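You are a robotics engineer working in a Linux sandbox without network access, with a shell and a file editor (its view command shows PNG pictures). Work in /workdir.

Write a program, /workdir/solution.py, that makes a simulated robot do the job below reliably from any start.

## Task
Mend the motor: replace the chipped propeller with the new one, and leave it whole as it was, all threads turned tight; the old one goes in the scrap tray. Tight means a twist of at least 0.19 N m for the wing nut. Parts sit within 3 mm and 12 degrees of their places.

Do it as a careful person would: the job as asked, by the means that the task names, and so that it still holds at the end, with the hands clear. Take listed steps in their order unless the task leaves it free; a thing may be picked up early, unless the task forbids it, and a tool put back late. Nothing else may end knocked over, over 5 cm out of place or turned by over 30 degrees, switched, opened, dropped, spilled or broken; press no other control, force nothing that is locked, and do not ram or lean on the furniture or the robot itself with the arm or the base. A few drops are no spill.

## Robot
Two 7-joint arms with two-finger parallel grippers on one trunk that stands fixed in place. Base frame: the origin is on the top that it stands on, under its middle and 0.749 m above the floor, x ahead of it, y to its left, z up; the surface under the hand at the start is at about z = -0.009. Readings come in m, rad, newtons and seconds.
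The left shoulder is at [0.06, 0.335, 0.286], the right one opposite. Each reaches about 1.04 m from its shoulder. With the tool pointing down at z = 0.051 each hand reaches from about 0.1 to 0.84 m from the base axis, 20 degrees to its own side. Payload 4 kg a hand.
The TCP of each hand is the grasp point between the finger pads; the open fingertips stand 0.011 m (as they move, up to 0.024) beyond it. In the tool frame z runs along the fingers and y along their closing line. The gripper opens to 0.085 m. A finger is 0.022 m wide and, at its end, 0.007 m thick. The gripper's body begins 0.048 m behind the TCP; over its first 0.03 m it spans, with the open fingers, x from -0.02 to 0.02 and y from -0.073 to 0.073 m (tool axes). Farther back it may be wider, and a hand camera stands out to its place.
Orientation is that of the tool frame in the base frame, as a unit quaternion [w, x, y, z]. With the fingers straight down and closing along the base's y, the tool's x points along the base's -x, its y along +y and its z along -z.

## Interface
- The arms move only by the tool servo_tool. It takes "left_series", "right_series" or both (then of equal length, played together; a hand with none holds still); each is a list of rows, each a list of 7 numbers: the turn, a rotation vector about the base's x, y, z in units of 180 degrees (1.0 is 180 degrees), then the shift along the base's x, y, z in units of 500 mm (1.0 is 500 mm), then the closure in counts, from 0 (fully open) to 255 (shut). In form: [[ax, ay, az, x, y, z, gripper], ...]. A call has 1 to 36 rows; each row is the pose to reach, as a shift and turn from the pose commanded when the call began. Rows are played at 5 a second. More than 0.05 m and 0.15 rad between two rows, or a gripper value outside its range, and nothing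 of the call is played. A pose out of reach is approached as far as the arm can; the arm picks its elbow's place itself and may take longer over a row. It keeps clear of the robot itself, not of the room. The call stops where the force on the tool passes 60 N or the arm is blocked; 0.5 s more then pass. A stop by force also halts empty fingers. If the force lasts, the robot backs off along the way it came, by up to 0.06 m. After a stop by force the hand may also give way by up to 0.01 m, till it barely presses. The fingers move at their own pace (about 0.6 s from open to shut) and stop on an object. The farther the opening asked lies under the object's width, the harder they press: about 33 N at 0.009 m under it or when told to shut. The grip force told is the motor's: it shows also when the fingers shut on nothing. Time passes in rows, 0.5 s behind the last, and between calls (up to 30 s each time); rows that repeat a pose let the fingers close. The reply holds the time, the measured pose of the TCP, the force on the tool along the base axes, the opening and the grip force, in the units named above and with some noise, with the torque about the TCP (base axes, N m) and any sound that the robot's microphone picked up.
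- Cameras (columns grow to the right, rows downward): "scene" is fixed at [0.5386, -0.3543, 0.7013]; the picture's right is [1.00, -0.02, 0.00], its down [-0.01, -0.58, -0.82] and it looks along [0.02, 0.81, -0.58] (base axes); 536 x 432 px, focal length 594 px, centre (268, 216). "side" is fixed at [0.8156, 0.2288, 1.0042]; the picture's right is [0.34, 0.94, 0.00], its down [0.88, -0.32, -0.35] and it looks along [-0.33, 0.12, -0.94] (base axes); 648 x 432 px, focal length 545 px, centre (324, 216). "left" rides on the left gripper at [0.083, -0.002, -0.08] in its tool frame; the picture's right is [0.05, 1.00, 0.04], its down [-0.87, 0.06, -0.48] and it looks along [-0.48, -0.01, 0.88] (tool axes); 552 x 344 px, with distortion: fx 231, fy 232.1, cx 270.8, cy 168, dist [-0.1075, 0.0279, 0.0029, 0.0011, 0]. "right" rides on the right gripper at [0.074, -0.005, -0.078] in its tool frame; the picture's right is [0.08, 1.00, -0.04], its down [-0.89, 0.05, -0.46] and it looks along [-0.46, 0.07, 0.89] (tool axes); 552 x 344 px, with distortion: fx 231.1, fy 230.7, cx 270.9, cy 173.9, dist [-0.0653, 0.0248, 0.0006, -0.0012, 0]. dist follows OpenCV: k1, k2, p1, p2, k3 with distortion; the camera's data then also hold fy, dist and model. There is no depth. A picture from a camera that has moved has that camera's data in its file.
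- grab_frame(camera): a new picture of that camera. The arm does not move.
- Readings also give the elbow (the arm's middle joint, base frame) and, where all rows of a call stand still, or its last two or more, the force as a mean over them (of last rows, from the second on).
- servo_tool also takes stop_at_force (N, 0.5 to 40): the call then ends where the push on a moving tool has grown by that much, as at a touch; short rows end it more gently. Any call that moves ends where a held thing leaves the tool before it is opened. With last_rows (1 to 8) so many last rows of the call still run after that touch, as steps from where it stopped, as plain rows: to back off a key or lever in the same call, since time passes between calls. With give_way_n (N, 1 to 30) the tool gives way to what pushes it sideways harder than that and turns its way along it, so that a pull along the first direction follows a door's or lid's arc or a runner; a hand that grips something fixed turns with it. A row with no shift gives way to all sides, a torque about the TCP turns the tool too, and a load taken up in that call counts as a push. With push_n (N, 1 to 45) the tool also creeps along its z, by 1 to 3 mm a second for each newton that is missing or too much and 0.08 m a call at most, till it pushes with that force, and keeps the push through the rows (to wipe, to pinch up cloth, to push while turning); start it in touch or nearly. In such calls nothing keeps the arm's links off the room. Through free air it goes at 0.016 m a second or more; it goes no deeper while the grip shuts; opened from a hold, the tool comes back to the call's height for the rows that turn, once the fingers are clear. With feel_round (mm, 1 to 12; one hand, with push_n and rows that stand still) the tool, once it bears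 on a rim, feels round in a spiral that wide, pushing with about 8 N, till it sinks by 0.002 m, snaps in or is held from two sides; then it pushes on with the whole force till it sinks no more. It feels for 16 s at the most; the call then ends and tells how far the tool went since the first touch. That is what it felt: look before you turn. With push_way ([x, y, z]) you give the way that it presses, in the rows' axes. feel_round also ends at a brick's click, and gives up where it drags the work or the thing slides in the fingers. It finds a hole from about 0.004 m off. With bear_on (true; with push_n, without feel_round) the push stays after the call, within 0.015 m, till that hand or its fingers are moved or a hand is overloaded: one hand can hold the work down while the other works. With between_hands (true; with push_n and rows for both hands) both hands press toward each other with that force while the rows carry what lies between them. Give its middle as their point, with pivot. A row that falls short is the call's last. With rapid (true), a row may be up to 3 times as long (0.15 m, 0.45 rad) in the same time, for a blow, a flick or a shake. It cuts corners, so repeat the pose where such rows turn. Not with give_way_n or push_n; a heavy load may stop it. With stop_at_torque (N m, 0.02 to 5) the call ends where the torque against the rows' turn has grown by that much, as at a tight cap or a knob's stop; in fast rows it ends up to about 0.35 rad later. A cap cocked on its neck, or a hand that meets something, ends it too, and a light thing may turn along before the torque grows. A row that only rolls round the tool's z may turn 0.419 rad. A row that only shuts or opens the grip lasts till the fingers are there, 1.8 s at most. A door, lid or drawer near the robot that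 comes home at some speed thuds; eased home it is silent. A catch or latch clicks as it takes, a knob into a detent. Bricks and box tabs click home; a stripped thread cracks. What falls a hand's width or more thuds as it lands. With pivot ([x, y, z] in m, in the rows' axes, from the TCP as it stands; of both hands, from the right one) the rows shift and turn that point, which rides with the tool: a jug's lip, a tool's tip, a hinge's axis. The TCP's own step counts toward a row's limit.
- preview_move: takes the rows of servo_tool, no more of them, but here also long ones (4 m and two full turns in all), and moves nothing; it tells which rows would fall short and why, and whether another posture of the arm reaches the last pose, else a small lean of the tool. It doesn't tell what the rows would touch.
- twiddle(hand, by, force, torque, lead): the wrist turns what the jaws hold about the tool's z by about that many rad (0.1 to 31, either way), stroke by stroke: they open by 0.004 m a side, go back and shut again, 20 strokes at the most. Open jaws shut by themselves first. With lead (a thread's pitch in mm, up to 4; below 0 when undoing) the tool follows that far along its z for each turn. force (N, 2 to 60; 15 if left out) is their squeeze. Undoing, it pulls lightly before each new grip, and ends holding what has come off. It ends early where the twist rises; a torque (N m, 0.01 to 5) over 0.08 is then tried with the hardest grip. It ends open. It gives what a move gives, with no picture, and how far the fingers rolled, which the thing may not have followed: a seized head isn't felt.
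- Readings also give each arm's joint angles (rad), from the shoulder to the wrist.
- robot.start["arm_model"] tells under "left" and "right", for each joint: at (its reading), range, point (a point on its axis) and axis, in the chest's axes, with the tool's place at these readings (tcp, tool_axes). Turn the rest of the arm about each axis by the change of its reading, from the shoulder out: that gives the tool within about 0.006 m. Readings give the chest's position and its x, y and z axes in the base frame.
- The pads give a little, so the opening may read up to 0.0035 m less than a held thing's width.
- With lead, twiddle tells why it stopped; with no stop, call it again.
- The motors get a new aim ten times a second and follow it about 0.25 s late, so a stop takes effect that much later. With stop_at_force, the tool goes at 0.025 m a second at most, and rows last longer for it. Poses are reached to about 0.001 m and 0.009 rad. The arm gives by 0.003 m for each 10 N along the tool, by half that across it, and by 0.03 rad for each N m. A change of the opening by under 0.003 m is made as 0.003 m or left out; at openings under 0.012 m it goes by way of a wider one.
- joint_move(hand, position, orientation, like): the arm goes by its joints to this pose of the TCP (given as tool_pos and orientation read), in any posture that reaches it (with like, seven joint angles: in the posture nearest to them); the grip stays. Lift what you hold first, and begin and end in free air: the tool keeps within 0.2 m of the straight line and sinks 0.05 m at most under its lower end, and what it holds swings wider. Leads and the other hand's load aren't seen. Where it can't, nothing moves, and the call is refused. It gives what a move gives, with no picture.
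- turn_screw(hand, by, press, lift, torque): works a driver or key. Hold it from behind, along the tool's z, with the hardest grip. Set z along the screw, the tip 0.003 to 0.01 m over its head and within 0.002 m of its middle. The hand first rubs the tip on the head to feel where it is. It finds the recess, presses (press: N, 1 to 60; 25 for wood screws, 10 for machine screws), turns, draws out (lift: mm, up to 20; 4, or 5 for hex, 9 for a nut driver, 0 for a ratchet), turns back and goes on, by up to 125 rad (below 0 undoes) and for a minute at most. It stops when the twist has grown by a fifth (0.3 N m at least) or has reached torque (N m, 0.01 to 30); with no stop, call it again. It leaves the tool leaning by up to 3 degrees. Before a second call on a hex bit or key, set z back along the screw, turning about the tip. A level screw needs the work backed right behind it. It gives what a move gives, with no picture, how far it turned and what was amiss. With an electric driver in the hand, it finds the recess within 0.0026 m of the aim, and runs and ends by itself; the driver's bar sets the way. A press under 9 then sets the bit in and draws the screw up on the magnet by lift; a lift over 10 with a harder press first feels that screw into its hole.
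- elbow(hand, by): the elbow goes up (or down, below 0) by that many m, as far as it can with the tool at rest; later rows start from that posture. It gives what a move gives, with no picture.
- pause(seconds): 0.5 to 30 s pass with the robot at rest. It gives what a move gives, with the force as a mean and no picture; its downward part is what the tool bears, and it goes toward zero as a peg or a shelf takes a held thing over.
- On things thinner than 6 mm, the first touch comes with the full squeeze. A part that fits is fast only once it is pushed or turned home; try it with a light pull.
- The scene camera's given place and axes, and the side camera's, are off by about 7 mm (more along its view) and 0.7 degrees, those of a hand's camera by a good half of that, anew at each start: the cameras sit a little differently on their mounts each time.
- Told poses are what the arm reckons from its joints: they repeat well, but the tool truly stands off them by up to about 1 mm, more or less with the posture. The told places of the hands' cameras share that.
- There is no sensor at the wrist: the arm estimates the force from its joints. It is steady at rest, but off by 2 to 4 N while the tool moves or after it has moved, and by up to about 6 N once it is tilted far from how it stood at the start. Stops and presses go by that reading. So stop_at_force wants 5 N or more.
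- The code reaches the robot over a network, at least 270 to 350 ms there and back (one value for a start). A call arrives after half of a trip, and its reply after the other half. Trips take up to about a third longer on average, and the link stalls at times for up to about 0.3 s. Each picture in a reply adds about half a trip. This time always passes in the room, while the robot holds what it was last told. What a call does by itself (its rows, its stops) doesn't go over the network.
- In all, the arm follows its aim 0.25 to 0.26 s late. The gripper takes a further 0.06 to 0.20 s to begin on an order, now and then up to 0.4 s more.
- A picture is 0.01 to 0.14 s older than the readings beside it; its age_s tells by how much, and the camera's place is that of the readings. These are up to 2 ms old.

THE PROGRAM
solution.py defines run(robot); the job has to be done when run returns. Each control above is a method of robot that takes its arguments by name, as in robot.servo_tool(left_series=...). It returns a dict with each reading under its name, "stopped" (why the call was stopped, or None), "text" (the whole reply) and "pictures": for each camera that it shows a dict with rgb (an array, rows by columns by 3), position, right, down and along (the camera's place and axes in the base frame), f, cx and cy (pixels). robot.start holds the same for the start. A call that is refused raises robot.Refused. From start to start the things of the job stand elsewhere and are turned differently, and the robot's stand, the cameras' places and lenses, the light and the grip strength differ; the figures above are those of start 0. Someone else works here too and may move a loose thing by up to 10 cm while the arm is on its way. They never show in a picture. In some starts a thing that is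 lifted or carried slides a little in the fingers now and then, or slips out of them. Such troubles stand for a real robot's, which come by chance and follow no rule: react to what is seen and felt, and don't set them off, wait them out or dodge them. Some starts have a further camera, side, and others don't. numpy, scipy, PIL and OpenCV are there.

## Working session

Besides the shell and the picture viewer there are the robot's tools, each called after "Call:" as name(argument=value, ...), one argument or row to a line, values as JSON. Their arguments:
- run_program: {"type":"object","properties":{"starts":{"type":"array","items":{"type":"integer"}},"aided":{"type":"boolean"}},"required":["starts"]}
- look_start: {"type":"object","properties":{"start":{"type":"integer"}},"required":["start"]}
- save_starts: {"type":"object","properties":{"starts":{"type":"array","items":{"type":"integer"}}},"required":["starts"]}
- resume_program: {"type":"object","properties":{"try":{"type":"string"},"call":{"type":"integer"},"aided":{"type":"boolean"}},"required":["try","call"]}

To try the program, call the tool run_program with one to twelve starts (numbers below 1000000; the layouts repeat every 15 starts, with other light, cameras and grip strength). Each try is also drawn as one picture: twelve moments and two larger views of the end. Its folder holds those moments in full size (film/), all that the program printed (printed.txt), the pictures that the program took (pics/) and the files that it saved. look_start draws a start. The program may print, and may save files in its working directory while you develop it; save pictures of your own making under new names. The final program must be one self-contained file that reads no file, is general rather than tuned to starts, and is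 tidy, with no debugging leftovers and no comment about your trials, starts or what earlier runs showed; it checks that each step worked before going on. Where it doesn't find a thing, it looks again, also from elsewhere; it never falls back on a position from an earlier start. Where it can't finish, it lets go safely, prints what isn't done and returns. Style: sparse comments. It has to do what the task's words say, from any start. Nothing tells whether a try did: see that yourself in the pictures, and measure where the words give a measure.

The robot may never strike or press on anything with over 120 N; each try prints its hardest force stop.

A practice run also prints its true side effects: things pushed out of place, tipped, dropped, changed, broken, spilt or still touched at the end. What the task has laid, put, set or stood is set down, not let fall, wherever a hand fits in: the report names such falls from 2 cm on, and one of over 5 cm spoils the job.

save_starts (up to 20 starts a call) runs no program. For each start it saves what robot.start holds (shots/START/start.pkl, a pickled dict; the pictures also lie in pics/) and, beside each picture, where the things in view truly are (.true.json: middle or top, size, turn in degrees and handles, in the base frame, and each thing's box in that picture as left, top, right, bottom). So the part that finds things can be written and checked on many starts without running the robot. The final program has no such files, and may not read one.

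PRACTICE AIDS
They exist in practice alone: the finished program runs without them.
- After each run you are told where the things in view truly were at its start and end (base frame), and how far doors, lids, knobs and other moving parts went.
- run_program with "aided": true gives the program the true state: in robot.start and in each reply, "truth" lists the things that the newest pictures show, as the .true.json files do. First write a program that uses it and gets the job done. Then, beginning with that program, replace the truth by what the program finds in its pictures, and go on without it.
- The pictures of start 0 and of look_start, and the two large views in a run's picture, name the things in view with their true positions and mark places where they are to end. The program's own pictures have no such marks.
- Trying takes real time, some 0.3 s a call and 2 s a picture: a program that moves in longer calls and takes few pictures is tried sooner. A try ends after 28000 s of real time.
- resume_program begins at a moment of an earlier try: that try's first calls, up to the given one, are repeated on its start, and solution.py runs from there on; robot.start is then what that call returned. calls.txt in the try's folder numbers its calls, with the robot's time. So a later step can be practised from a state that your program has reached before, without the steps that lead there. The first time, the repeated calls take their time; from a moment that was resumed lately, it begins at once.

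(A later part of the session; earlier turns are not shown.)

Call:
run_program(
  starts=[435,436,437,438,439,440,441,442,443,446,448,449],
  aided=true,
)

```text
start 435: the program ran to its end; ended at 1110 s after 532 calls; force stops 0; side effects: tp old was dropped, not set down; picture: runs/081_start435/film.png
truly, at the start (base frame, m): new propeller middle [0.381, 0.322, 0.008], turned -70.0 degrees; zinc anode washer middle [0.505, 0.412, 0.099], turned 46.0 degrees; wing nut middle [0.505, 0.412, 0.114], turned 46.0 degrees; chipped propeller middle [0.505, 0.412, 0.078], turned 46.0 degrees; scrap tray top [0.649, 0.559, -0.006], turned 54.0 degrees; leaflet middle [0.399, 0.677, 0.123], turned 47.0 degrees; yellow plug middle [0.092, 0.183, -0.002], turned 9.0 degrees
truly, at the end (base frame, m): new propeller middle [0.505, 0.411, 0.078], turned 46.0 degrees; zinc anode washer middle [0.505, 0.412, 0.099], turned 142.0 degrees; wing nut middle [0.505, 0.412, 0.114], turned 45.0 degrees; chipped propeller middle [0.645, 0.585, 0.012], turned -36.0 degrees; scrap tray top [0.647, 0.584, -0.006], turned 54.0 degrees; scrap tray middle [0.647, 0.584, 0.002], turned 54.0 degrees; leaflet middle [0.399, 0.677, 0.123], turned 47.0 degrees
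FORCED wing nut 216 s, 157 mm from shaft, 181 up
The wing nut is not where it should be; looking for it.
FORCED washer 300 s, 167 mm from shaft, 142 up
The washer is not where it should be; looking for it.
The washer is not where it should be; looking for it.
FORCED chipped propeller 429 s, 149 mm from shaft, 182 up
The chipped propeller is not where it should be; looking for it.
The chipped propeller is not where it should be; looking for it.
FORCED new propeller 603 s, 105 mm from shaft, 182 up
The new propeller is not where it should be; looking for it.
FORCED washer 699 s, 7 mm from shaft, 182 up
The washer is not where it should be; looking for it.
The wing nut is not where it should be; looking for it.
FORCED wing nut 824 s, 112 mm from shaft, 182 up
The wing nut is not where it should be; looking for it.
The wing nut is not where it should be; looking for it.
The wing nut stands against a twist of 0.68 N m.
The propeller is replaced and the wing nut is tight.

start 436: the program ran to its end; ended at 904 s after 423 calls; force stops 0; side effects: none; picture: runs/081_start436/film.png
truly, at the start (base frame, m): new propeller middle [0.288, 0.158, 0.009], turned -179.0 degrees; zinc anode washer middle [0.444, 0.307, 0.1], turned 44.0 degrees; wing nut middle [0.444, 0.307, 0.117], turned -48.0 degrees; chipped propeller middle [0.444, 0.307, 0.079], turned 44.0 degrees; scrap tray top [0.601, 0.43, -0.005], turned 26.0 degrees; leaflet middle [0.257, 0.589, 0.124], turned 49.0 degrees; scrap tray middle [0.601, 0.43, 0.003], turned 26.0 degrees
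truly, at the end (base frame, m): new propeller middle [0.444, 0.308, 0.079], turned -136.0 degrees; zinc anode washer middle [0.444, 0.308, 0.1], turned -121.0 degrees; wing nut middle [0.444, 0.307, 0.116], turned -138.0 degrees; chipped propeller middle [0.599, 0.43, 0.013], turned -64.0 degrees; scrap tray top [0.601, 0.43, -0.005], turned 26.0 degrees; scrap tray middle [0.601, 0.43, 0.003], turned 26.0 degrees; leaflet middle [0.257, 0.589, 0.124], turned 49.0 degrees
FORCED wing nut 195 s, 128 mm from shaft, 182 up
The wing nut is not where it should be; looking for it.
FORCED washer 275 s, 131 mm from shaft, 182 up
The washer is not where it should be; looking for it.
FORCED chipped propeller 352 s, 0 mm from shaft, 132 up
The chipped propeller is not where it should be; looking for it.
FORCED new propeller 441 s, 27 mm from shaft, 181 up
The new propeller is not where it should be; looking for it.
FORCED washer 590 s, 137 mm from shaft, 182 up
The washer is not where it should be; looking for it.
FORCED wing nut 676 s, 161 mm from shaft, 181 up
The wing nut is not where it should be; looking for it.
The wing nut stands against a twist of 0.72 N m.
The propeller is replaced and the wing nut is tight.

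start 437: the program ran to its end; ended at 1188 s after 549 calls; force stops 0; side effects: tp old was dropped, not set down; picture: runs/081_start437/film.png
truly, at the start (base frame, m): new propeller middle [0.257, 0.358, 0.008], turned 137.0 degrees; zinc anode washer middle [0.467, 0.462, 0.1], turned 50.0 degrees; wing nut middle [0.467, 0.462, 0.118], turned -19.0 degrees; chipped propeller middle [0.467, 0.462, 0.078], turned 50.0 degrees; scrap tray top [0.575, 0.6, -0.005], turned 31.0 degrees; scrap tray middle [0.575, 0.6, 0.002], turned 31.0 degrees; leaflet middle [0.225, 0.701, 0.124], turned 56.0 degrees
truly, at the end (base frame, m): 
FORCED wing nut 174 s, 137 mm from shaft, 182 up
The wing nut is not where it should be; looking for it.
FORCED washer 258 s, 81 mm from shaft, 183 up
The washer is not where it should be; looking for it.
The washer is not where it should be; looking for it.
FORCED chipped propeller 377 s, 140 mm from shaft, 182 up
The chipped propeller is not where it should be; looking for it.
FORCED new propeller 476 s, 158 mm from shaft, 182 up
The new propeller is not where it should be; looking for it.
FORCED washer 579 s, 162 mm from shaft, 182 up
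The washer is not where it should be; looking for it.
The wing nut is not where it should be; looking for it.
FORCED wing nut 697 s, 201 mm from shaft, 158 up
The wing nut is not where it should be; looking for it.
The wing nut stands against a twist of 0.71 N m.
The propeller is replaced and the wing nut is tight.

start 438: the program ran to its end; ended at 1078 s after 491 calls; force stops 0; side effects: none; picture: runs/081_start438/film.png
truly, at the start (base frame, m): new propeller middle [0.281, 0.29, 0.011], turned -41.0 degrees; zinc anode washer middle [0.5, 0.37, 0.103], turned 44.0 degrees; wing nut middle [0.5, 0.37, 0.118], turned 44.0 degrees; chipped propeller middle [0.5, 0.37, 0.081], turned 44.0 degrees; scrap tray top [0.621, 0.512, -0.002], turned 33.0 degrees; leaflet middle [0.36, 0.656, 0.127], turned 31.0 degrees; yellow plug middle [0.066, 0.166, 0.002], turned 86.0 degrees
truly, at the end (base frame, m): new propeller middle [0.5, 0.37, 0.081], turned 45.0 degrees; zinc anode washer middle [0.501, 0.37, 0.103], turned 33.0 degrees; wing nut middle [0.5, 0.37, 0.118], turned -137.0 degrees; chipped propeller middle [0.621, 0.512, 0.015], turned -57.0 degrees; scrap tray top [0.621, 0.512, -0.002], turned 33.0 degrees; scrap tray middle [0.621, 0.512, 0.005], turned 33.0 degrees; leaflet middle [0.36, 0.656, 0.127], turned 31.0 degrees
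FORCED wing nut 230 s, 160 mm from shaft, 158 up
The wing nut is not where it should be; looking for it.
FORCED washer 315 s, 152 mm from shaft, 182 up
The washer is not where it should be; looking for it.
The chipped propeller is not where it should be; looking for it.
FORCED chipped propeller 438 s, 0 mm from shaft, 147 up
The chipped propeller is not where it should be; looking for it.
FORCED new propeller 531 s, 57 mm from shaft, 182 up
The new propeller is not where it should be; looking for it.
The washer is not where it should be; looking for it.
FORCED washer 707 s, 197 mm from shaft, 177 up
The washer is not where it should be; looking for it.
The wing nut is not where it should be; looking for it.
FORCED wing nut 834 s, 115 mm from shaft, 182 up
The wing nut is not where it should be; looking for it.
The wing nut stands against a twist of 0.73 N m.
The propeller is replaced and the wing nut is tight.

start 439: the program ran to its end; ended at 449 s after 210 calls; force stops 0; side effects: tp old was dropped, not set down; picture: runs/081_start439/film.png
truly, at the start (base frame, m): new propeller middle [0.478, 0.155, 0.01], turned -42.0 degrees; zinc anode washer middle [0.532, 0.378, 0.101], turned 43.0 degrees; wing nut middle [0.532, 0.378, 0.117], turned -139.0 degrees; chipped propeller middle [0.532, 0.378, 0.08], turned 43.0 degrees; scrap tray top [0.667, 0.496, -0.004], turned 50.0 degrees; leaflet middle [0.369, 0.677, 0.126], turned 45.0 degrees
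truly, at the end (base frame, m): new propeller middle [0.478, 0.155, 0.01], turned -42.0 degrees; zinc anode washer middle [0.677, 0.308, -0.003], turned -77.0 degrees; wing nut middle [0.617, 0.239, 0.003], turned 120.0 degrees; chipped propeller middle [0.646, 0.489, 0.023], turned -30.0 degrees; scrap tray top [0.667, 0.496, -0.004], turned 50.0 degrees; scrap tray middle [0.667, 0.496, 0.004], turned 50.0 degrees
FORCED wing nut 204 s, 146 mm from shaft, 182 up
The wing nut is not where it should be; looking for it.
FORCED washer 288 s, 161 mm from shaft, 162 up
The washer is not where it should be; looking for it.
FORCED chipped propeller 371 s, 147 mm from shaft, 181 up
The chipped propeller is not where it should be; looking for it.
Stopped: the chipped propeller is nowhere in sight. Not done: scrap the chipped propeller, fit the new propeller, fit the washer, screw the wing nut tight, check the scrap tray.

start 440: the program ran to its end; ended at 938 s after 436 calls; force stops 0; side effects: none; picture: runs/081_start440/film.png
truly, at the start (base frame, m): new propeller middle [0.423, 0.225, 0.012], turned -171.0 degrees; zinc anode washer middle [0.467, 0.446, 0.104], turned 52.0 degrees; wing nut middle [0.467, 0.446, 0.119], turned 52.0 degrees; chipped propeller middle [0.467, 0.446, 0.082], turned 52.0 degrees; scrap tray top [0.595, 0.594, -0.001], turned 60.0 degrees; leaflet middle [0.231, 0.627, 0.128], turned 38.0 degrees
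truly, at the end (base frame, m): new propeller middle [0.468, 0.446, 0.082], turned -129.0 degrees; zinc anode washer middle [0.467, 0.446, 0.104], turned -113.0 degrees; wing nut middle [0.467, 0.446, 0.119], turned 51.0 degrees; chipped propeller middle [0.595, 0.593, 0.016], turned -30.0 degrees; scrap tray top [0.595, 0.594, -0.001], turned 60.0 degrees; scrap tray middle [0.595, 0.594, 0.006], turned 60.0 degrees; leaflet middle [0.231, 0.627, 0.128], turned 38.0 degrees
FORCED wing nut 218 s, 130 mm from shaft, 182 up
The wing nut is not where it should be; looking for it.
FORCED washer 300 s, 160 mm from shaft, 182 up
The washer is not where it should be; looking for it.
FORCED chipped propeller 384 s, 1 mm from shaft, 134 up
The chipped propeller is not where it should be; looking for it.
FORCED new propeller 470 s, 226 mm from shaft, 175 up
The new propeller is not where it should be; looking for it.
FORCED washer 568 s, 26 mm from shaft, 182 up
The washer is not where it should be; looking for it.
FORCED wing nut 658 s, 82 mm from shaft, 182 up
The wing nut is not where it should be; looking for it.
The wing nut stands against a twist of 0.76 N m.
The propeller is replaced and the wing nut is tight.

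start 441: the program ran to its end; ended at 964 s after 469 calls; force stops 0; side effects: none; picture: runs/081_start441/film.png
truly, at the start (base frame, m): new propeller middle [0.244, -0.322, 0.016], turned 113.0 degrees; zinc anode washer middle [0.209, -0.601, 0.108], turned -88.0 degrees; wing nut middle [0.209, -0.601, 0.126], turned -119.0 degrees; chipped propeller middle [0.209, -0.601, 0.086], turned -88.0 degrees; scrap tray top [0.214, -0.81, 0.002], turned -96.0 degrees; yellow plug middle [0.396, -0.123, 0.007], turned -133.0 degrees; scrap tray middle [0.214, -0.81, 0.01], turned -96.0 degrees
truly, at the end (base frame, m): 
FORCED wing nut 171 s, 81 mm from shaft, 181 up
The wing nut is not where it should be; looking for it.
FORCED washer 267 s, 83 mm from shaft, 182 up
The washer is not where it should be; looking for it.
FORCED chipped propeller 355 s, 75 mm from shaft, 182 up
The chipped propeller is not where it should be; looking for it.
FORCED new propeller 461 s, 141 mm from shaft, 182 up
The new propeller is not where it should be; looking for it.
FORCED washer 556 s, 6 mm from shaft, 182 up
The washer is not where it should be; looking for it.
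FORCED wing nut 646 s, 161 mm from shaft, 177 up
The wing nut is not where it should be; looking for it.
The wing nut stands against a twist of 0.74 N m.
The propeller is replaced and the wing nut is tight.

start 442: the program ran to its end; ended at 852 s after 385 calls; force stops 0; side effects: tp old was dropped, not set down; picture: runs/081_start442/film.png
truly, at the start (base frame, m): new propeller middle [0.492, 0.188, 0.012], turned -152.0 degrees; zinc anode washer middle [0.468, 0.384, 0.104], turned 47.0 degrees; wing nut middle [0.468, 0.384, 0.119], turned 47.0 degrees; chipped propeller middle [0.468, 0.384, 0.082], turned 47.0 degrees; scrap tray top [0.585, 0.554, -0.001], turned 60.0 degrees; leaflet middle [0.315, 0.633, 0.128], turned 57.0 degrees; scrap tray middle [0.585, 0.554, 0.006], turned 60.0 degrees
truly, at the end (base frame, m): 
FORCED wing nut 218 s, 161 mm from shaft, 110 up
The wing nut is not where it should be; looking for it.
FORCED washer 301 s, 116 mm from shaft, 182 up
The washer is not where it should be; looking for it.
FORCED chipped propeller 401 s, 165 mm from shaft, 182 up
The chipped propeller is not where it should be; looking for it.
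FORCED new propeller 495 s, 113 mm from shaft, 182 up
The new propeller is not where it should be; looking for it.
FORCED washer 590 s, 116 mm from shaft, 181 up
The washer is not where it should be; looking for it.
The washer is not where it should be; looking for it.
The washer is not where it should be; looking for it.
FORCED wing nut 769 s, 23 mm from shaft, 182 up
The wing nut is not where it should be; looking for it.
Stopped: the arm was stopped: stopped in row 25 (left hand): the arm was blocked (hand on something outside); the commanded pose is now the measured one. Not done: screw the wing nut tight, check the scrap tray.

start 443: the program ran to its end; ended at 486 s after 220 calls; force stops 0; side effects: tp anode on the floor; picture: runs/081_start443/film.png
truly, at the start (base frame, m): new propeller middle [0.339, 0.211, 0.009], turned 15.0 degrees; zinc anode washer middle [0.499, 0.415, 0.1], turned 48.0 degrees; wing nut middle [0.499, 0.415, 0.118], turned -72.0 degrees; chipped propeller middle [0.499, 0.415, 0.079], turned 48.0 degrees; scrap tray top [0.607, 0.558, -0.005], turned 53.0 degrees; leaflet middle [0.21, 0.585, 0.124], turned 54.0 degrees; scrap tray middle [0.607, 0.558, 0.003], turned 53.0 degrees
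truly, at the end (base frame, m): new propeller middle [0.339, 0.211, 0.009], turned 15.0 degrees; zinc anode washer middle [0.804, 0.389, -0.744], turned 34.0 degrees; wing nut middle [0.503, 0.254, 0.002], turned 90.0 degrees; chipped propeller middle [0.498, 0.416, 0.079], turned 48.0 degrees; scrap tray top [0.607, 0.558, -0.005], turned 53.0 degrees; yellow plug middle [0.096, 0.184, -0.001], turned -5.0 degrees
FORCED wing nut 187 s, 160 mm from shaft, 175 up
The wing nut is not where it should be; looking for it.
FORCED washer 272 s, 9 mm from shaft, 182 up
The washer is not where it should be; looking for it.
The washer is not where it should be; looking for it.
Stopped: the washer is nowhere in sight. Not done: take off the washer, scrap the chipped propeller, fit the new propeller, fit the washer, screw the wing nut tight, check the scrap tray.

start 446: the program ran to its end; ended at 608 s after 251 calls; force stops 0; side effects: none; picture: runs/081_start446/film.png
truly, at the start (base frame, m): new propeller middle [0.158, -0.123, 0.015], turned 176.0 degrees; zinc anode washer middle [0.23, -0.372, 0.107], turned -84.0 degrees; wing nut middle [0.23, -0.372, 0.122], turned -84.0 degrees; chipped propeller middle [0.23, -0.372, 0.085], turned -84.0 degrees; scrap tray top [0.275, -0.565, 0.002], turned -93.0 degrees; leaflet middle [0.516, -0.246, 0.131], turned -80.0 degrees; scrap tray middle [0.275, -0.565, 0.009], turned -93.0 degrees; yellow plug middle [0.367, 0.099, 0.006], turned -104.0 degrees
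truly, at the end (base frame, m): 
FORCED wing nut 243 s, 87 mm from shaft, 182 up
The wing nut is not where it should be; looking for it.
FORCED washer 404 s, 162 mm from shaft, 182 up
The washer is not where it should be; looking for it.
FORCED chipped propeller 495 s, 17 mm from shaft, 182 up
The chipped propeller is not where it should be; looking for it.
Stopped: the chipped propeller is nowhere in sight. Not done: scrap the chipped propeller, fit the new propeller, fit the washer, screw the wing nut tight, check the scrap tray.

start 448: the program ran to its end; ended at 1137 s after 519 calls; force stops 0; side effects: none; picture: runs/081_start448/film.png
truly, at the start (base frame, m): new propeller middle [0.35, 0.271, 0.008], turned -32.0 degrees; zinc anode washer middle [0.512, 0.374, 0.1], turned 45.0 degrees; wing nut middle [0.512, 0.374, 0.115], turned 45.0 degrees; chipped propeller middle [0.512, 0.374, 0.078], turned 45.0 degrees; scrap tray top [0.64, 0.497, -0.005], turned 52.0 degrees; leaflet middle [0.309, 0.563, 0.124], turned 50.0 degrees
truly, at the end (base frame, m): new propeller middle [0.513, 0.375, 0.078], turned 45.0 degrees; zinc anode washer middle [0.512, 0.374, 0.1], turned -15.0 degrees; wing nut middle [0.512, 0.374, 0.115], turned 44.0 degrees; chipped propeller middle [0.656, 0.517, 0.012], turned 135.0 degrees; scrap tray top [0.656, 0.517, -0.005], turned 45.0 degrees; scrap tray middle [0.656, 0.517, 0.002], turned 45.0 degrees; leaflet middle [0.309, 0.563, 0.124], turned 50.0 degrees
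FORCED wing nut 225 s, 81 mm from shaft, 182 up
The wing nut is not where it should be; looking for it.
The wing nut is not where it should be; looking for it.
FORCED washer 371 s, 158 mm from shaft, 182 up
The washer is not where it should be; looking for it.
FORCED chipped propeller 455 s, 32 mm from shaft, 182 up
The chipped propeller is not where it should be; looking for it.
The new propeller is not where it should be; looking for it.
FORCED new propeller 656 s, 199 mm from shaft, 136 up
The new propeller is not where it should be; looking for it.
FORCED washer 759 s, 112 mm from shaft, 182 up
The washer is not where it should be; looking for it.
FORCED wing nut 850 s, 152 mm from shaft, 182 up
The wing nut is not where it should be; looking for it.
The wing nut stands against a twist of 0.72 N m.
The propeller is replaced and the wing nut is tight.

start 449: the program ran to its end; ended at 530 s after 235 calls; force stops 0; side effects: tp anode on the floor; picture: runs/081_start449/film.png
truly, at the start (base frame, m): new propeller middle [0.305, 0.239, 0.01], turned 150.0 degrees; zinc anode washer middle [0.524, 0.398, 0.101], turned 44.0 degrees; wing nut middle [0.524, 0.398, 0.117], turned 44.0 degrees; chipped propeller middle [0.524, 0.398, 0.08], turned 44.0 degrees; scrap tray top [0.664, 0.549, -0.004], turned 52.0 degrees; leaflet middle [0.288, 0.587, 0.125], turned 35.0 degrees
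truly, at the end (base frame, m): 
FORCED wing nut 220 s, 62 mm from shaft, 182 up
The wing nut is not where it should be; looking for it.
FORCED washer 374 s, 27 mm from shaft, 182 up
The washer is not where it should be; looking for it.
Stopped: the washer is nowhere in sight. Not done: take off the washer, scrap the chipped propeller, fit the new propeller, fit the washer, screw the wing nut tight, check the scrap tray.
```

```bash
cd /workdir && ls && cat build.sh && ls runs | tail -15 && for s in 439 446 442; do echo == $s; tail -25 runs/081_start$s/log.txt | cut -c1-200; cat runs/081_start$s/printed.txt | tail -5; done
```

```text
__pycache__
build.sh
dev
drops.py
ev.sh
f5.sh
leaf.py
lg.sh
lg2.sh
lg3.sh
lg4.sh
mont.py
nat.py
pics
runs
sc.py
shots
side.py
solution.py
start0
summ.py
tw.py
v
#!/bin/bash
cd /workdir
if [ "$1" = final ]; then cat dev/p0_head.py dev/p1a_view.py dev/p1b_find.py dev/p2_arm.py dev/p3_job.py | grep -v '#D$' > solution.py
else cat dev/p0_head.py dev/p1a_view.py dev/p1b_find.py dev/p2_arm.py dev/dbg.py dev/p3_job.py $1 > solution.py; fi
python3 -m py_compile solution.py && wc -l solution.py
078_start428
079_start392
080_start425
081_start435
081_start436
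081_start437
081_start438
081_start439
081_start440
081_start441
081_start442
081_start443
081_start446
081_start448
081_start449
== 439
regard washer #36 [0.6767 0.3086 0.0333] yaw -30.5 tilt 0.2 score 0.71 ERR [0.7 0.6 1.3] yaw 47.5 tilt 0
   shift [ 0.2 -0.  -0.2] turn [0.  0.  0.2] 
   go t=342.3 p [0.6768 0.3082 0.0492] err [ 0.2 -0.6 -0.6] yaw 150.3 roll -0.49 lean [ 0.1 -0. ] F [-0.9 -0.2  0. ] Mz 0.04 open 0.028  
   go t=346.1 p [0.6769 0.3084 0.0204] err [ 0.3 -0.4  0. ] yaw 150.3 roll -0.49 lean [ 0.1 -0. ] F [-1.1 -0.5  2.6] Mz -0.03 open 0.028 stopped in row 15 (left hand): the force on the tool changed by
   go t=350.0 p [0.6769 0.3086 0.176 ] err [ 0.3 -0.2 -0. ] yaw 150.3 roll -0.49 lean [ 0.1 -0. ] F [-0.4 -0.6 -0.7] Mz 0.03 open 0.044  
again washer #37 [ 0.6776  0.3086 -0.0015] yaw -34.4 tilt 0.0 score 0.78 ERR [0.6 0.6 1.5] yaw 42.6 tilt 0
STATE scrap_chipped propeller t=350.0 [ 0.185  0.852  0.358  0.998 -0.272  1.333  0.639]
== take chipped propeller
   go t=354.3 p [0.5324 0.3788 0.1759] err [ 0.5 -0.  -0.1] yaw -121.3 roll 0.92 lean [-0.1 -0.1] F [ 0.1 -1.5  0.2] Mz -0.15 open 0.074  
   go t=356.5 p [0.532  0.3785 0.1163] err [ 0.1 -0.3 -0.7] yaw -121.3 roll 0.92 lean [-0.1 -0.1] F [-1.2 -0.7  1.6] Mz 0.01 open 0.074  
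   go t=358.9 p [0.5323 0.379  0.0916] err [ 0.4  0.2 -0.4] yaw -121.3 roll 0.92 lean [-0.1 -0.1] F [-1.5 -0.5  1.1] Mz -0.06 open 0.074  
   closed t=360.8 p [0.5324 0.3789 0.0917] err [ 0.5  0.1 -0.3] yaw -121.3 roll 0.92 lean [-0.1 -0.1] F [-1.  -0.3  1.3] Mz -0.04 open 0.0505  
   go t=365.1 p [0.5322 0.3783 0.1754] err [ 0.3 -0.5 -0.6] yaw -121.3 roll 0.92 lean [-0.1 -0.1] F [-1.7  0.  -2.2] Mz -0.14 open 0.0505  
== put chipped propeller
   go t=370.9 p [0.6422 0.4758 0.1755] err [-0.2 -0.2 -0.5] yaw 170.4 roll -0.42 lean [-0.1  0. ] F [-1.9 -0.8 -0.3] Mz -0.13 open 0.0  
   DROPPED t=370.9 p [0.6422 0.4758 0.1755] err [-0.2 -0.2 -0.5] yaw 170.4 roll -0.42 lean [-0.1  0. ] F [-1.9 -0.8 -0.3] Mz -0.13 open 0.0  
STATE drop372 t=372.4 [-0.051  0.815  0.433  1.096 -0.325  1.293  0.616]
part_in chipped propeller #40 [0.5391 0.444  0.0107] yaw 136.9 tilt 177.6 score 0.27 ERR [-106.9  -45.   -12.3] yaw -13.1 tilt 91
part_in chipped propeller #40 [0.    0.    0.011] yaw 0.0 tilt 0.0 score 0.00 ERR [-646. -489.  -12.] yaw 30.0 tilt 91
part_in chipped propeller #43 [0.4838 0.773  0.0053] yaw 158.6 tilt 169.2 score 0.29 ERR [-162.2  284.   -17.7] yaw 8.6 tilt 91
part_in chipped propeller #43 [0.    0.    0.011] yaw 0.0 tilt 0.0 score 0.00 ERR [-646. -489.  -12.] yaw 30.0 tilt 91
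part_in chipped propeller #46 [0.4652 0.8146 0.0252] yaw 32.7 tilt 168.1 score 0.32 ERR [-180.8  325.6    2.2] yaw 62.7 tilt 91
part_in chipped propeller #46 [0.    0.    0.011] yaw 0.0 tilt 0.0 score 0.00 ERR [-646. -489.  -12.] yaw 30.0 tilt 91
part_in chipped propeller #49 [0.645  0.4945 0.0241] yaw 149.1 tilt 15.0 score 0.30 ERR [-1.   5.5  1.1] yaw -0.9 tilt 91
part_in chipped propeller #49 [0.    0.    0.011] yaw 0.0 tilt 0.0 score 0.00 ERR [-646. -489.  -12.] yaw 30.0 tilt 91
FORCED washer 288 s, 161 mm from shaft, 162 up
The washer is not where it should be; looking for it.
FORCED chipped propeller 371 s, 147 mm from shaft, 181 up
The chipped propeller is not where it should be; looking for it.
Stopped: the chipped propeller is nowhere in sight. Not done: scrap the chipped propeller, fit the new propeller, fit the washer, screw the wing nut tight, check the scrap tray.
== 446
   go t=484.3 p [ 0.2306 -0.3751  0.1307] err [-0.4 -0.2  0. ] yaw 111.0 roll -0.95 lean [13.9  5.4] F [ 1.8  0.4 -3.1] Mz 0.12 open 0.0504 stopped in row 9 (right hand): the force on the tool changed
   WORKED t=487.1 p [ 0.2312 -0.375   0.1338] err [ 0.2 -0.1  0.6] yaw 111.0 roll -0.95 lean [13.9  5.4] F [ 0.8  1.2 -2.3] Mz 0.19 open 0.0504  
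   go t=490.2 p [ 0.2312 -0.3748  0.181 ] err [0.2 0.1 0. ] yaw 111.0 roll -0.95 lean [13.9  5.4] F [-0.4  0.4 -3.6] Mz 0.03 open 0.0504  
== put chipped propeller
   go t=494.7 p [ 0.2349 -0.389   0.1811] err [-0.   0.4  0.1] yaw 117.0 roll -0.77 lean [12.8  6.2] F [ 0.7  0.2 -1.7] Mz 0.07 open 0.0  
   DROPPED t=494.7 p [ 0.2349 -0.389   0.1811] err [-0.   0.4  0.1] yaw 117.0 roll -0.77 lean [12.8  6.2] F [ 0.7  0.2 -1.7] Mz 0.07 open 0.0  
STATE drop496 t=496.3 [-0.272  0.052  0.298  2.318 -0.173  0.993 -0.417]
part_in chipped propeller #46 [ 0.4268 -0.1004  0.0279] yaw 76.0 tilt 173.8 score 0.28 
part_in chipped propeller #46 [0.    0.    0.016] yaw 0.0 tilt 0.0 score 0.00 
part_in chipped propeller #46 [ 0.2299 -0.3723  0.092 ] yaw 0.1 tilt 0.0 score 0.19 
part_in chipped propeller #49 [ 0.2875 -0.3159  0.0325] yaw 89.7 tilt 155.7 score 0.32 
part_in chipped propeller #49 [0.    0.    0.016] yaw 0.0 tilt 0.0 score 0.00 
part_in chipped propeller #49 [ 0.2298 -0.3727  0.0914] yaw 171.5 tilt 0.0 score 0.21 
part_in chipped propeller #52 [ 0.4381 -0.219   0.0144] yaw 93.0 tilt 175.1 score 0.32 
part_in chipped propeller #52 [0.    0.    0.016] yaw 0.0 tilt 0.0 score 0.00 
part_in chipped propeller #52 [ 0.2299 -0.3724  0.0822] yaw 18.8 tilt 0.0 score 0.20 
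part_in chipped propeller #55 [ 0.2891 -0.3168  0.0346] yaw 89.3 tilt 149.6 score 0.36 
part_in chipped propeller #55 [0.    0.    0.016] yaw 0.0 tilt 0.0 score 0.00 
part_in chipped propeller #55 [ 0.2305 -0.3722  0.0896] yaw 42.3 tilt 0.0 score 0.20 
part_in chipped propeller #58 [ 0.3776 -0.0914  0.011 ] yaw 42.4 tilt 13.4 score 0.34 
part_in chipped propeller #58 [0.    0.    0.016] yaw 0.0 tilt 0.0 score 0.00 
part_in chipped propeller #58 [ 0.2297 -0.3724  0.0786] yaw 33.9 tilt 0.0 score 0.25 
part_in chipped propeller #61 [ 0.3667 -0.1006  0.0233] yaw 42.6 tilt 13.8 score 0.37 
part_in chipped propeller #61 [0.    0.    0.016] yaw 0.0 tilt 0.0 score 0.00 
part_in chipped propeller #61 [ 0.2297 -0.3723  0.0803] yaw 25.0 tilt 0.0 score 0.28 
FORCED washer 404 s, 162 mm from shaft, 182 up
The washer is not where it should be; looking for it.
FORCED chipped propeller 495 s, 17 mm from shaft, 182 up
The chipped propeller is not where it should be; looking for it.
Stopped: the chipped propeller is nowhere in sight. Not done: scrap the chipped propeller, fit the new propeller, fit the washer, screw the wing nut tight, check the scrap tray.
== 442
== take wing nut
   go t=744.1 p [0.6085 0.3043 0.1778] err [ 0.2  0.2 -0.1] yaw -150.5 roll 0.56 lean [0.2 0.2] F [-0.7 -0.7 -0.8] Mz 0.11 open 0.0684  
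again wing nut #85 [0.6084 0.304  0.0064] yaw 119.3 tilt 0.0 score 0.79 
   reach t=749.6 p [0.6083 0.3036 0.0784] err [-0.1 -0.4  0. ] yaw -150.5 roll 0.56 lean [0.2 0.3] F [ 0.2 -1.  -1.6] Mz 0.06 open 0.0684  
again wing nut #86 [0.6084 0.3041 0.0064] yaw 119.4 tilt 0.0 score 0.85 
   reach t=753.5 p [0.6086 0.3039 0.0234] err [ 0.2 -0.2  0. ] yaw -150.5 roll 0.56 lean [0.2 0.3] F [-0.9 -1.2 -1.1] Mz 0.11 open 0.0684  
again wing nut #87 [0.6082 0.304  0.0064] yaw 119.4 tilt 0.0 score 0.86 
   eased t=755.6 p [0.6086 0.3039 0.0236] err [ 0.2 -0.2  0.2] yaw -150.5 roll 0.56 lean [0.2 0.2] F [-0.9 -1.2 -1.1] Mz 0.08 open 0.0439  
   closed t=757.5 p [0.6086 0.3039 0.0237] err [ 0.2 -0.2  0.3] yaw -150.5 roll 0.56 lean [0.2 0.2] F [-0.9 -1.2 -1. ] Mz 0.09 open 0.0439  
   go t=759.0 p [0.6091 0.3036 0.036 ] err [ 0.5 -0.3  0.3] yaw -150.5 roll 0.56 lean [0.1 0.1] F [ 0.  -0.6 -1.3] Mz 0.03 open 0.0439  
   go t=761.1 p [0.6097 0.304  0.1312] err [0.4 0.5 0.2] yaw -150.5 roll 0.56 lean [0.1 0.1] F [ 0.3 -1.  -1.1] Mz 0.23 open 0.0439  
== put wing nut
   go t=762.8 p [0.6097 0.3038 0.1784] err [0.4 0.3 0.5] yaw -150.5 roll 0.56 lean [0.2 0.2] F [-0.6 -1.4 -1.9] Mz -0.16 open 0.0439  
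   go t=769.1 p [0.488  0.3721 0.1783] err [-0.1 -0.3  0.4] yaw -58.3 roll 2.03 lean [0. 0.] F [-0.1 -0.9 -0.3] Mz 0.03 open 0.0  
   DROPPED t=769.1 p [0.488  0.3721 0.1783] err [-0.1 -0.3  0.4] yaw -58.3 roll 2.03 lean [0. 0.] F [-0.1 -0.9 -0.3] Mz 0.03 open 0.0  
STATE drop770 t=770.7 [ 0.393  0.485  0.712  1.78  -0.367  1.012 -1.665]
part_in wing nut #90 [0.2117 0.6794 0.0084] yaw -3.1 tilt 13.0 score 0.36 
part_in wing nut #90 [0.8245 0.5148 0.0061] yaw 24.4 tilt 139.8 score 0.38 
part_in wing nut #93 [0.2818 0.4975 0.0425] yaw 16.6 tilt 28.5 score 0.50 
part_in wing nut #93 [0.2776 0.5046 0.0305] yaw 50.4 tilt 79.1 score 0.51 
part_in wing nut #96 [0.8207 0.5145 0.0192] yaw 23.3 tilt 10.2 score 0.42 
part_in wing nut #96 [0.8328 0.5152 0.0061] yaw 23.2 tilt 139.6 score 0.77 
== take wing nut
   go t=848.5 p [0.7455 0.5511 0.2248] err [0. 0. 0.] yaw -157.8 roll 0.08 lean [-30.6 -38.8] F [-2.3 -1.2  1.1] Mz 0.06 open 0.0454 stopped in row 25 (left hand): the arm was blocked (hand on somethi
   go t=850.6 p [0.6893 0.5946 0.2875] err [ 0.4 -1.1  0.8] yaw -157.5 roll -0.01 lean [-32.8 -38. ] F [-1.5 -1.3  0.8] Mz 0.3 open 0.0454  ['stops so far: 1']
The washer is not where it should be; looking for it.
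The washer is not where it should be; looking for it.
FORCED wing nut 769 s, 23 mm from shaft, 182 up
The wing nut is not where it should be; looking for it.
Stopped: the arm was stopped: stopped in row 25 (left hand): the arm was blocked (hand on something outside); the commanded pose is now the measured one. Not done: screw the wing nut tight, check the scrap tray.
```

```bash
cd /workdir && wc -l dev/p*.py && cat dev/p0_head.py dev/p1a_view.py
```

```text
   76 dev/p0_head.py
  189 dev/p1a_view.py
  221 dev/p1b_find.py
  144 dev/p2_arm.py
  853 dev/p3_job.py
 1483 total
"""Replace the chipped propeller: nut and washer off, propellers changed, washer and nut back on."""
from collections import namedtuple
from contextlib import suppress

import cv2
import numpy as np
from scipy import ndimage
from scipy.optimize import least_squares
from scipy.spatial.transform import Rotation

PI = np.pi
UP = np.array([0.0, 0.0, 1.0])
DOWN = np.diag([-1.0, 1.0, -1.0])


class Failed(Exception):
    """A step that cannot be finished."""


class Lost(Failed):
    """A part is not in the fingers, or not where it was taken to be."""

    def __str__(self):
        return "a part has got away"


def turn(vector):
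    return Rotation.from_rotvec(vector).as_matrix()


def turn_vector(matrix):
    return Rotation.from_matrix(matrix).as_rotvec()


def rz(angle):
    return turn([0, 0, angle])


def wrap(angle, period=2 * PI):
    return (angle + period / 2) % period - period / 2


def at(xy, z):
    return np.array([xy[0], xy[1], z], float)


def heading(angle):
    return np.array([np.cos(angle), np.sin(angle), 0.0])


def bearing(vector):
    return np.arctan2(vector[1], vector[0])


def span(a, b):
    return np.hypot(a[0] - b[0], a[1] - b[1])


def swing(a, b):
    """The shortest turn that takes the unit vector a to b."""
    axis = np.cross(a, b)
    size = np.linalg.norm(axis)
    return turn(axis / max(size, 1e-12) * np.arctan2(size, np.dot(a, b)))


def split(R):
    """A tool orientation as a yaw and the lean that follows it."""
    lean = swing(-UP, R[:, 2])
    return bearing((lean.T @ R @ DOWN)[:, 0]), turn_vector(lean)


def tool(yaw, lean=0.0):
    """Fingers down, leaning about their closing line; the wrist moves toward heading(yaw)."""
    return rz(yaw) @ turn([0, lean, 0]) @ DOWN


class View:
    """A picture with its camera; fix is the shift and turn of the camera on its mount."""

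    def __init__(self, picture, fix=np.zeros(6), fingers=()):
        self.rgb = cv2.GaussianBlur(picture["rgb"].astype(np.float32), (0, 0), 0.6)
        self.size = np.array(self.rgb.shape[1::-1])
        self.focal = np.array([picture["f"], picture.get("fy", picture["f"])])
        self.centre = np.array([picture["cx"], picture["cy"]]) - 0.5
        self.dist = np.array(picture.get("dist", np.zeros(5)), float)
        axes = np.column_stack([picture["right"], picture["down"], picture["along"]])
        self.told = np.array(picture["position"], float), Rotation.from_matrix(axes).as_matrix()
        self.fingers = fingers
        self.correct(fix)

    def correct(self, fix):
        self.eye = self.told[0] + self.told[1] @ fix[:3]
        self.axes = self.told[1] @ turn(fix[3:])

    def project(self, points):
        local = (np.asarray(points) - self.eye) @ self.axes
        x, y = np.moveaxis(local[..., :2] / np.maximum(local[..., 2:], 1e-3), -1, 0)
        k1, k2, p1, p2, k3 = self.dist
        r2 = np.minimum(x * x + y * y, 3.5)
        radial = 1 + r2 * (k1 + r2 * (k2 + r2 * k3))
        near = r2 < 3.5
        u = x * radial + near * (2 * p1 * x * y + p2 * (r2 + 2 * x * x))
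        v = y * radial + near * (2 * p2 * x * y + p1 * (r2 + 2 * y * y))
        return np.stack([u, v], -1) * self.focal + self.centre

    def ray(self, pixel):
        flat = ((np.asarray(pixel, float) - self.centre) / self.focal).reshape(1, 1, 2)
        flat = cv2.undistortPointsIter(flat, np.eye(3), self.dist, None, None, (cv2.TERM_CRITERIA_COUNT, 30, 0))
        ray = self.axes @ np.append(flat.ravel(), 1.0)
        return ray / np.linalg.norm(ray)

    def on_level(self, pixel, z):
        ray = self.ray(pixel)
        return self.eye + ray * (z - self.eye[2]) / min(ray[2], -1e-3)

    def sample(self, pixels, image=None):
        image = self.rgb if image is None else image
        grid = np.clip(pixels, -9, 9999).astype(np.float32).reshape(len(pixels), -1, 2)
        values = cv2.remap(image, grid, None, cv2.INTER_LINEAR, borderMode=cv2.BORDER_REPLICATE)
        return values.reshape(pixels.shape[:-1] + image.shape[2:])

    def clear(self):
        """The pixels that the hand's own fingers do not cover."""
        mask = np.zeros(self.rgb.shape[:2], np.float32)
        mask[3:-3, 3:-3] = 1
        for corners in self.fingers:
            pixels = np.clip(self.project(corners), -3000, 3000)
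            cv2.fillConvexPoly(mask, cv2.convexHull(np.round(pixels).astype(np.int32)), 0)
        return mask

    def sees(self, pixels):
        return self.sample(pixels, self.clear()) > 0.99

    def plan(self, centre, half, cell):
        """The picture redrawn on a level grid (rows along x), with where it is valid and the grid."""
        steps = np.arange(-round(half / cell), round(half / cell) + 1) * cell
        grid = centre + np.stack(np.broadcast_arrays(steps[:, None], steps[None, :], 0.0), -1)
        pixels = self.project(grid)
        return self.sample(pixels), self.sees(pixels), grid


def redness(rgb):
    return np.log((rgb[..., 0] + 12) / (np.maximum(rgb[..., 1], 0.8 * rgb[..., 2]) + 12))


def yellowness(rgb):
    return np.log((rgb[..., 1] + 12) / (rgb[..., 2] + 12))


def ring(radius, z, count=40):
    angles = np.arange(count) * 2 * PI / count
    return np.column_stack([radius * np.cos(angles), radius * np.sin(angles), np.full(count, z)])


def box(xs, ys, zs):
    return np.array([[x, y, z] for x in xs for y in ys for z in zs], float)


def bevelled(xs, ys, zs, bevel):
    inner = [(low + bevel, high - bevel) for low, high in (xs, ys, zs)]
    return np.vstack([box(xs, inner[1], inner[2]), box(inner[0], ys, inner[2]), box(inner[0], inner[1], zs)])


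class Shape:
    """A part as convex pieces and as rims (points, facing) seen from one side, about its middle."""

    def __init__(self, pieces, rims=(), tint=None):
        self.points = np.vstack([*pieces, *(points for points, _ in rims)])
        self.height = np.ptp(self.points[:, 2])
        self.points[:, 2] -= self.height / 2
        groups = np.split(np.arange(len(self.points)),
                          np.cumsum([len(p) for p in pieces] + [len(p) for p, _ in rims])[:-1])
        self.pieces = groups[:len(pieces)]
        self.rims = list(zip(groups[len(pieces):], (facing for _, facing in rims)))
        self.tint = tint

    def hulls(self, view, p, R):
        pixels = view.project(p + self.points @ R.T)
        return pixels, [piece[cv2.convexHull(pixels[piece].astype(np.float32), returnPoints=False).ravel()]
                        for piece in self.pieces]

    def outline(self, view, p, R, spacing=1.5):
        """Points on the visible edges, their normals in the picture, and which of them bound the part."""
        pixels, hulls = self.hulls(view, p, R)
        toward = (view.eye - p) @ R[:, 2] / np.linalg.norm(view.eye - p)
        loops = hulls + [rim for rim, facing in self.rims if facing * toward > 0.3]
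        sides = [pixels[np.roll(loop, -1)] - pixels[loop] for loop in loops]
        normals = [side[:, ::-1] * [1, -1] / (np.linalg.norm(side, axis=1)[:, None] + 1e-9) for side in sides]
        samples = []
        for k, loop in enumerate(loops):
            along = np.append(0, np.cumsum(np.linalg.norm(sides[k], axis=1)))
            count = int(np.clip(along[-1] / spacing, 12, 150))
            place = np.interp((np.arange(count) + 0.5) / count * along[-1], along, np.arange(len(along)))
            edge = np.minimum(place.astype(int), len(loop) - 1)
            part = (place - edge)[:, None]
            spot = pixels[loop[edge]] + part * sides[k][edge]
            points = (1 - part) * self.points[loop[edge]] + part * self.points[np.roll(loop, -1)[edge]]
            keep = np.ones(count, bool)
            for other in range(len(hulls)) if k < len(hulls) else ():
                if other != k:
                    beyond = spot @ normals[other].T - np.sum(pixels[hulls[other]] * normals[other], 1)
                    keep &= beyond.max(1) > 1.0
            samples.append((points[keep], normals[k][edge][keep], np.full(keep.sum(), k < len(hulls))))
        return [np.concatenate(column) for column in zip(*samples)]


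class Edges:
    """The picture's edges that lie within reach pixels of a shape's outline."""

    def __init__(self, view, shape, p, R, reach):
        points, normals, outer = shape.outline(view, p, R)
        pixels = view.project(p + points @ R.T)
        offsets = np.arange(-reach - 1, reach + 1.01, 0.5)
        colours = view.sample(pixels[:, None] + offsets[:, None] * normals[:, None])
        slope = np.linalg.norm(colours[:, 2:] - colours[:, :-2], axis=2)
        if shape.tint:
            tint = shape.tint(colours)
            fall = ndimage.maximum_filter1d(tint[:, :-2] - tint[:, 2:], 5, axis=1)
            slope *= np.where(outer[:, None], np.clip(fall / 0.06, 0.02, 1), 1)
        offsets = offsets[2:-2]
        before, here, after = slope[:, :-2], slope[:, 1:-1], slope[:, 2:]
        peaks = here * ((here >= before) & (here > after))
        best = np.argmax(np.sqrt(peaks) * np.exp(-0.5 * (offsets / reach) ** 2), axis=1)
        pick = np.arange(len(best)), best
        shift = 0.25 * (after - before)[pick] / np.maximum((2 * here - before - after)[pick], 1e-6)
        contrast = peaks[pick] / (0.08 * colours.mean((1, 2)) + 3)
        self.view, self.points, self.normals, self.outer = view, points, normals, outer
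        self.seen = view.sees(pixels)
        self.pixels = pixels + (offsets[best] + np.clip(shift, -0.3, 0.3))[:, None] * normals
        self.weight = self.seen * contrast ** 2 / (1 + contrast ** 2)

    def gaps(self, p, R):
        return np.sum((self.view.project(p + self.points @ R.T) - self.pixels) * self.normals, 1)

    def errors(self, p, R, scale):
        gaps = self.gaps(p, R)
        return gaps * np.sqrt(self.weight / (1 + (gaps / scale) ** 2))

    def score(self, p, R):
        """The share of the outline in view that lies on a clear edge."""
        return np.sum(self.weight * np.exp(-0.5 * (self.gaps(p, R) / 0.7) ** 2)) / max(
            self.seen.sum(), 0.5 * len(self.seen))


def tip_length(width):
    """How far the fingertips stand beyond the TCP at an opening."""
    return np.sqrt(0.0571 ** 2 - (width / 2 - 0.0058) ** 2) - 0.0332


def tip_droop(R, width):
    """How far the fingertips' lowest corner lies under their middle."""
    return np.abs(R[2, :2]) @ [0.011, width / 2 + 0.007]


def finger_boxes(p, R, width):
    half, tip = width / 2, tip_length(width)
    boxes = [box((-0.022, 0.022), (-0.08, 0.08), (-0.075, -0.045))]
    for side in (-1, 1):
        boxes.append(box((-0.0125, 0.0125), (side * (half - 0.001), side * (half + 0.009)), (-0.03, tip + 0.0015)))
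        boxes.append(np.vstack([box((-0.015, 0.015), (side * (half + 0.004), side * (half + 0.018)), (tip - 0.015,)),
                                box((-0.022, 0.022), (side * (half - 0.002), side * (half + 0.035)), (tip - 0.04,)),
                                box((-0.022, 0.022), (0, side * 0.08), (-0.06,))]))
    return [p + corners @ R.T for corners in boxes]
```

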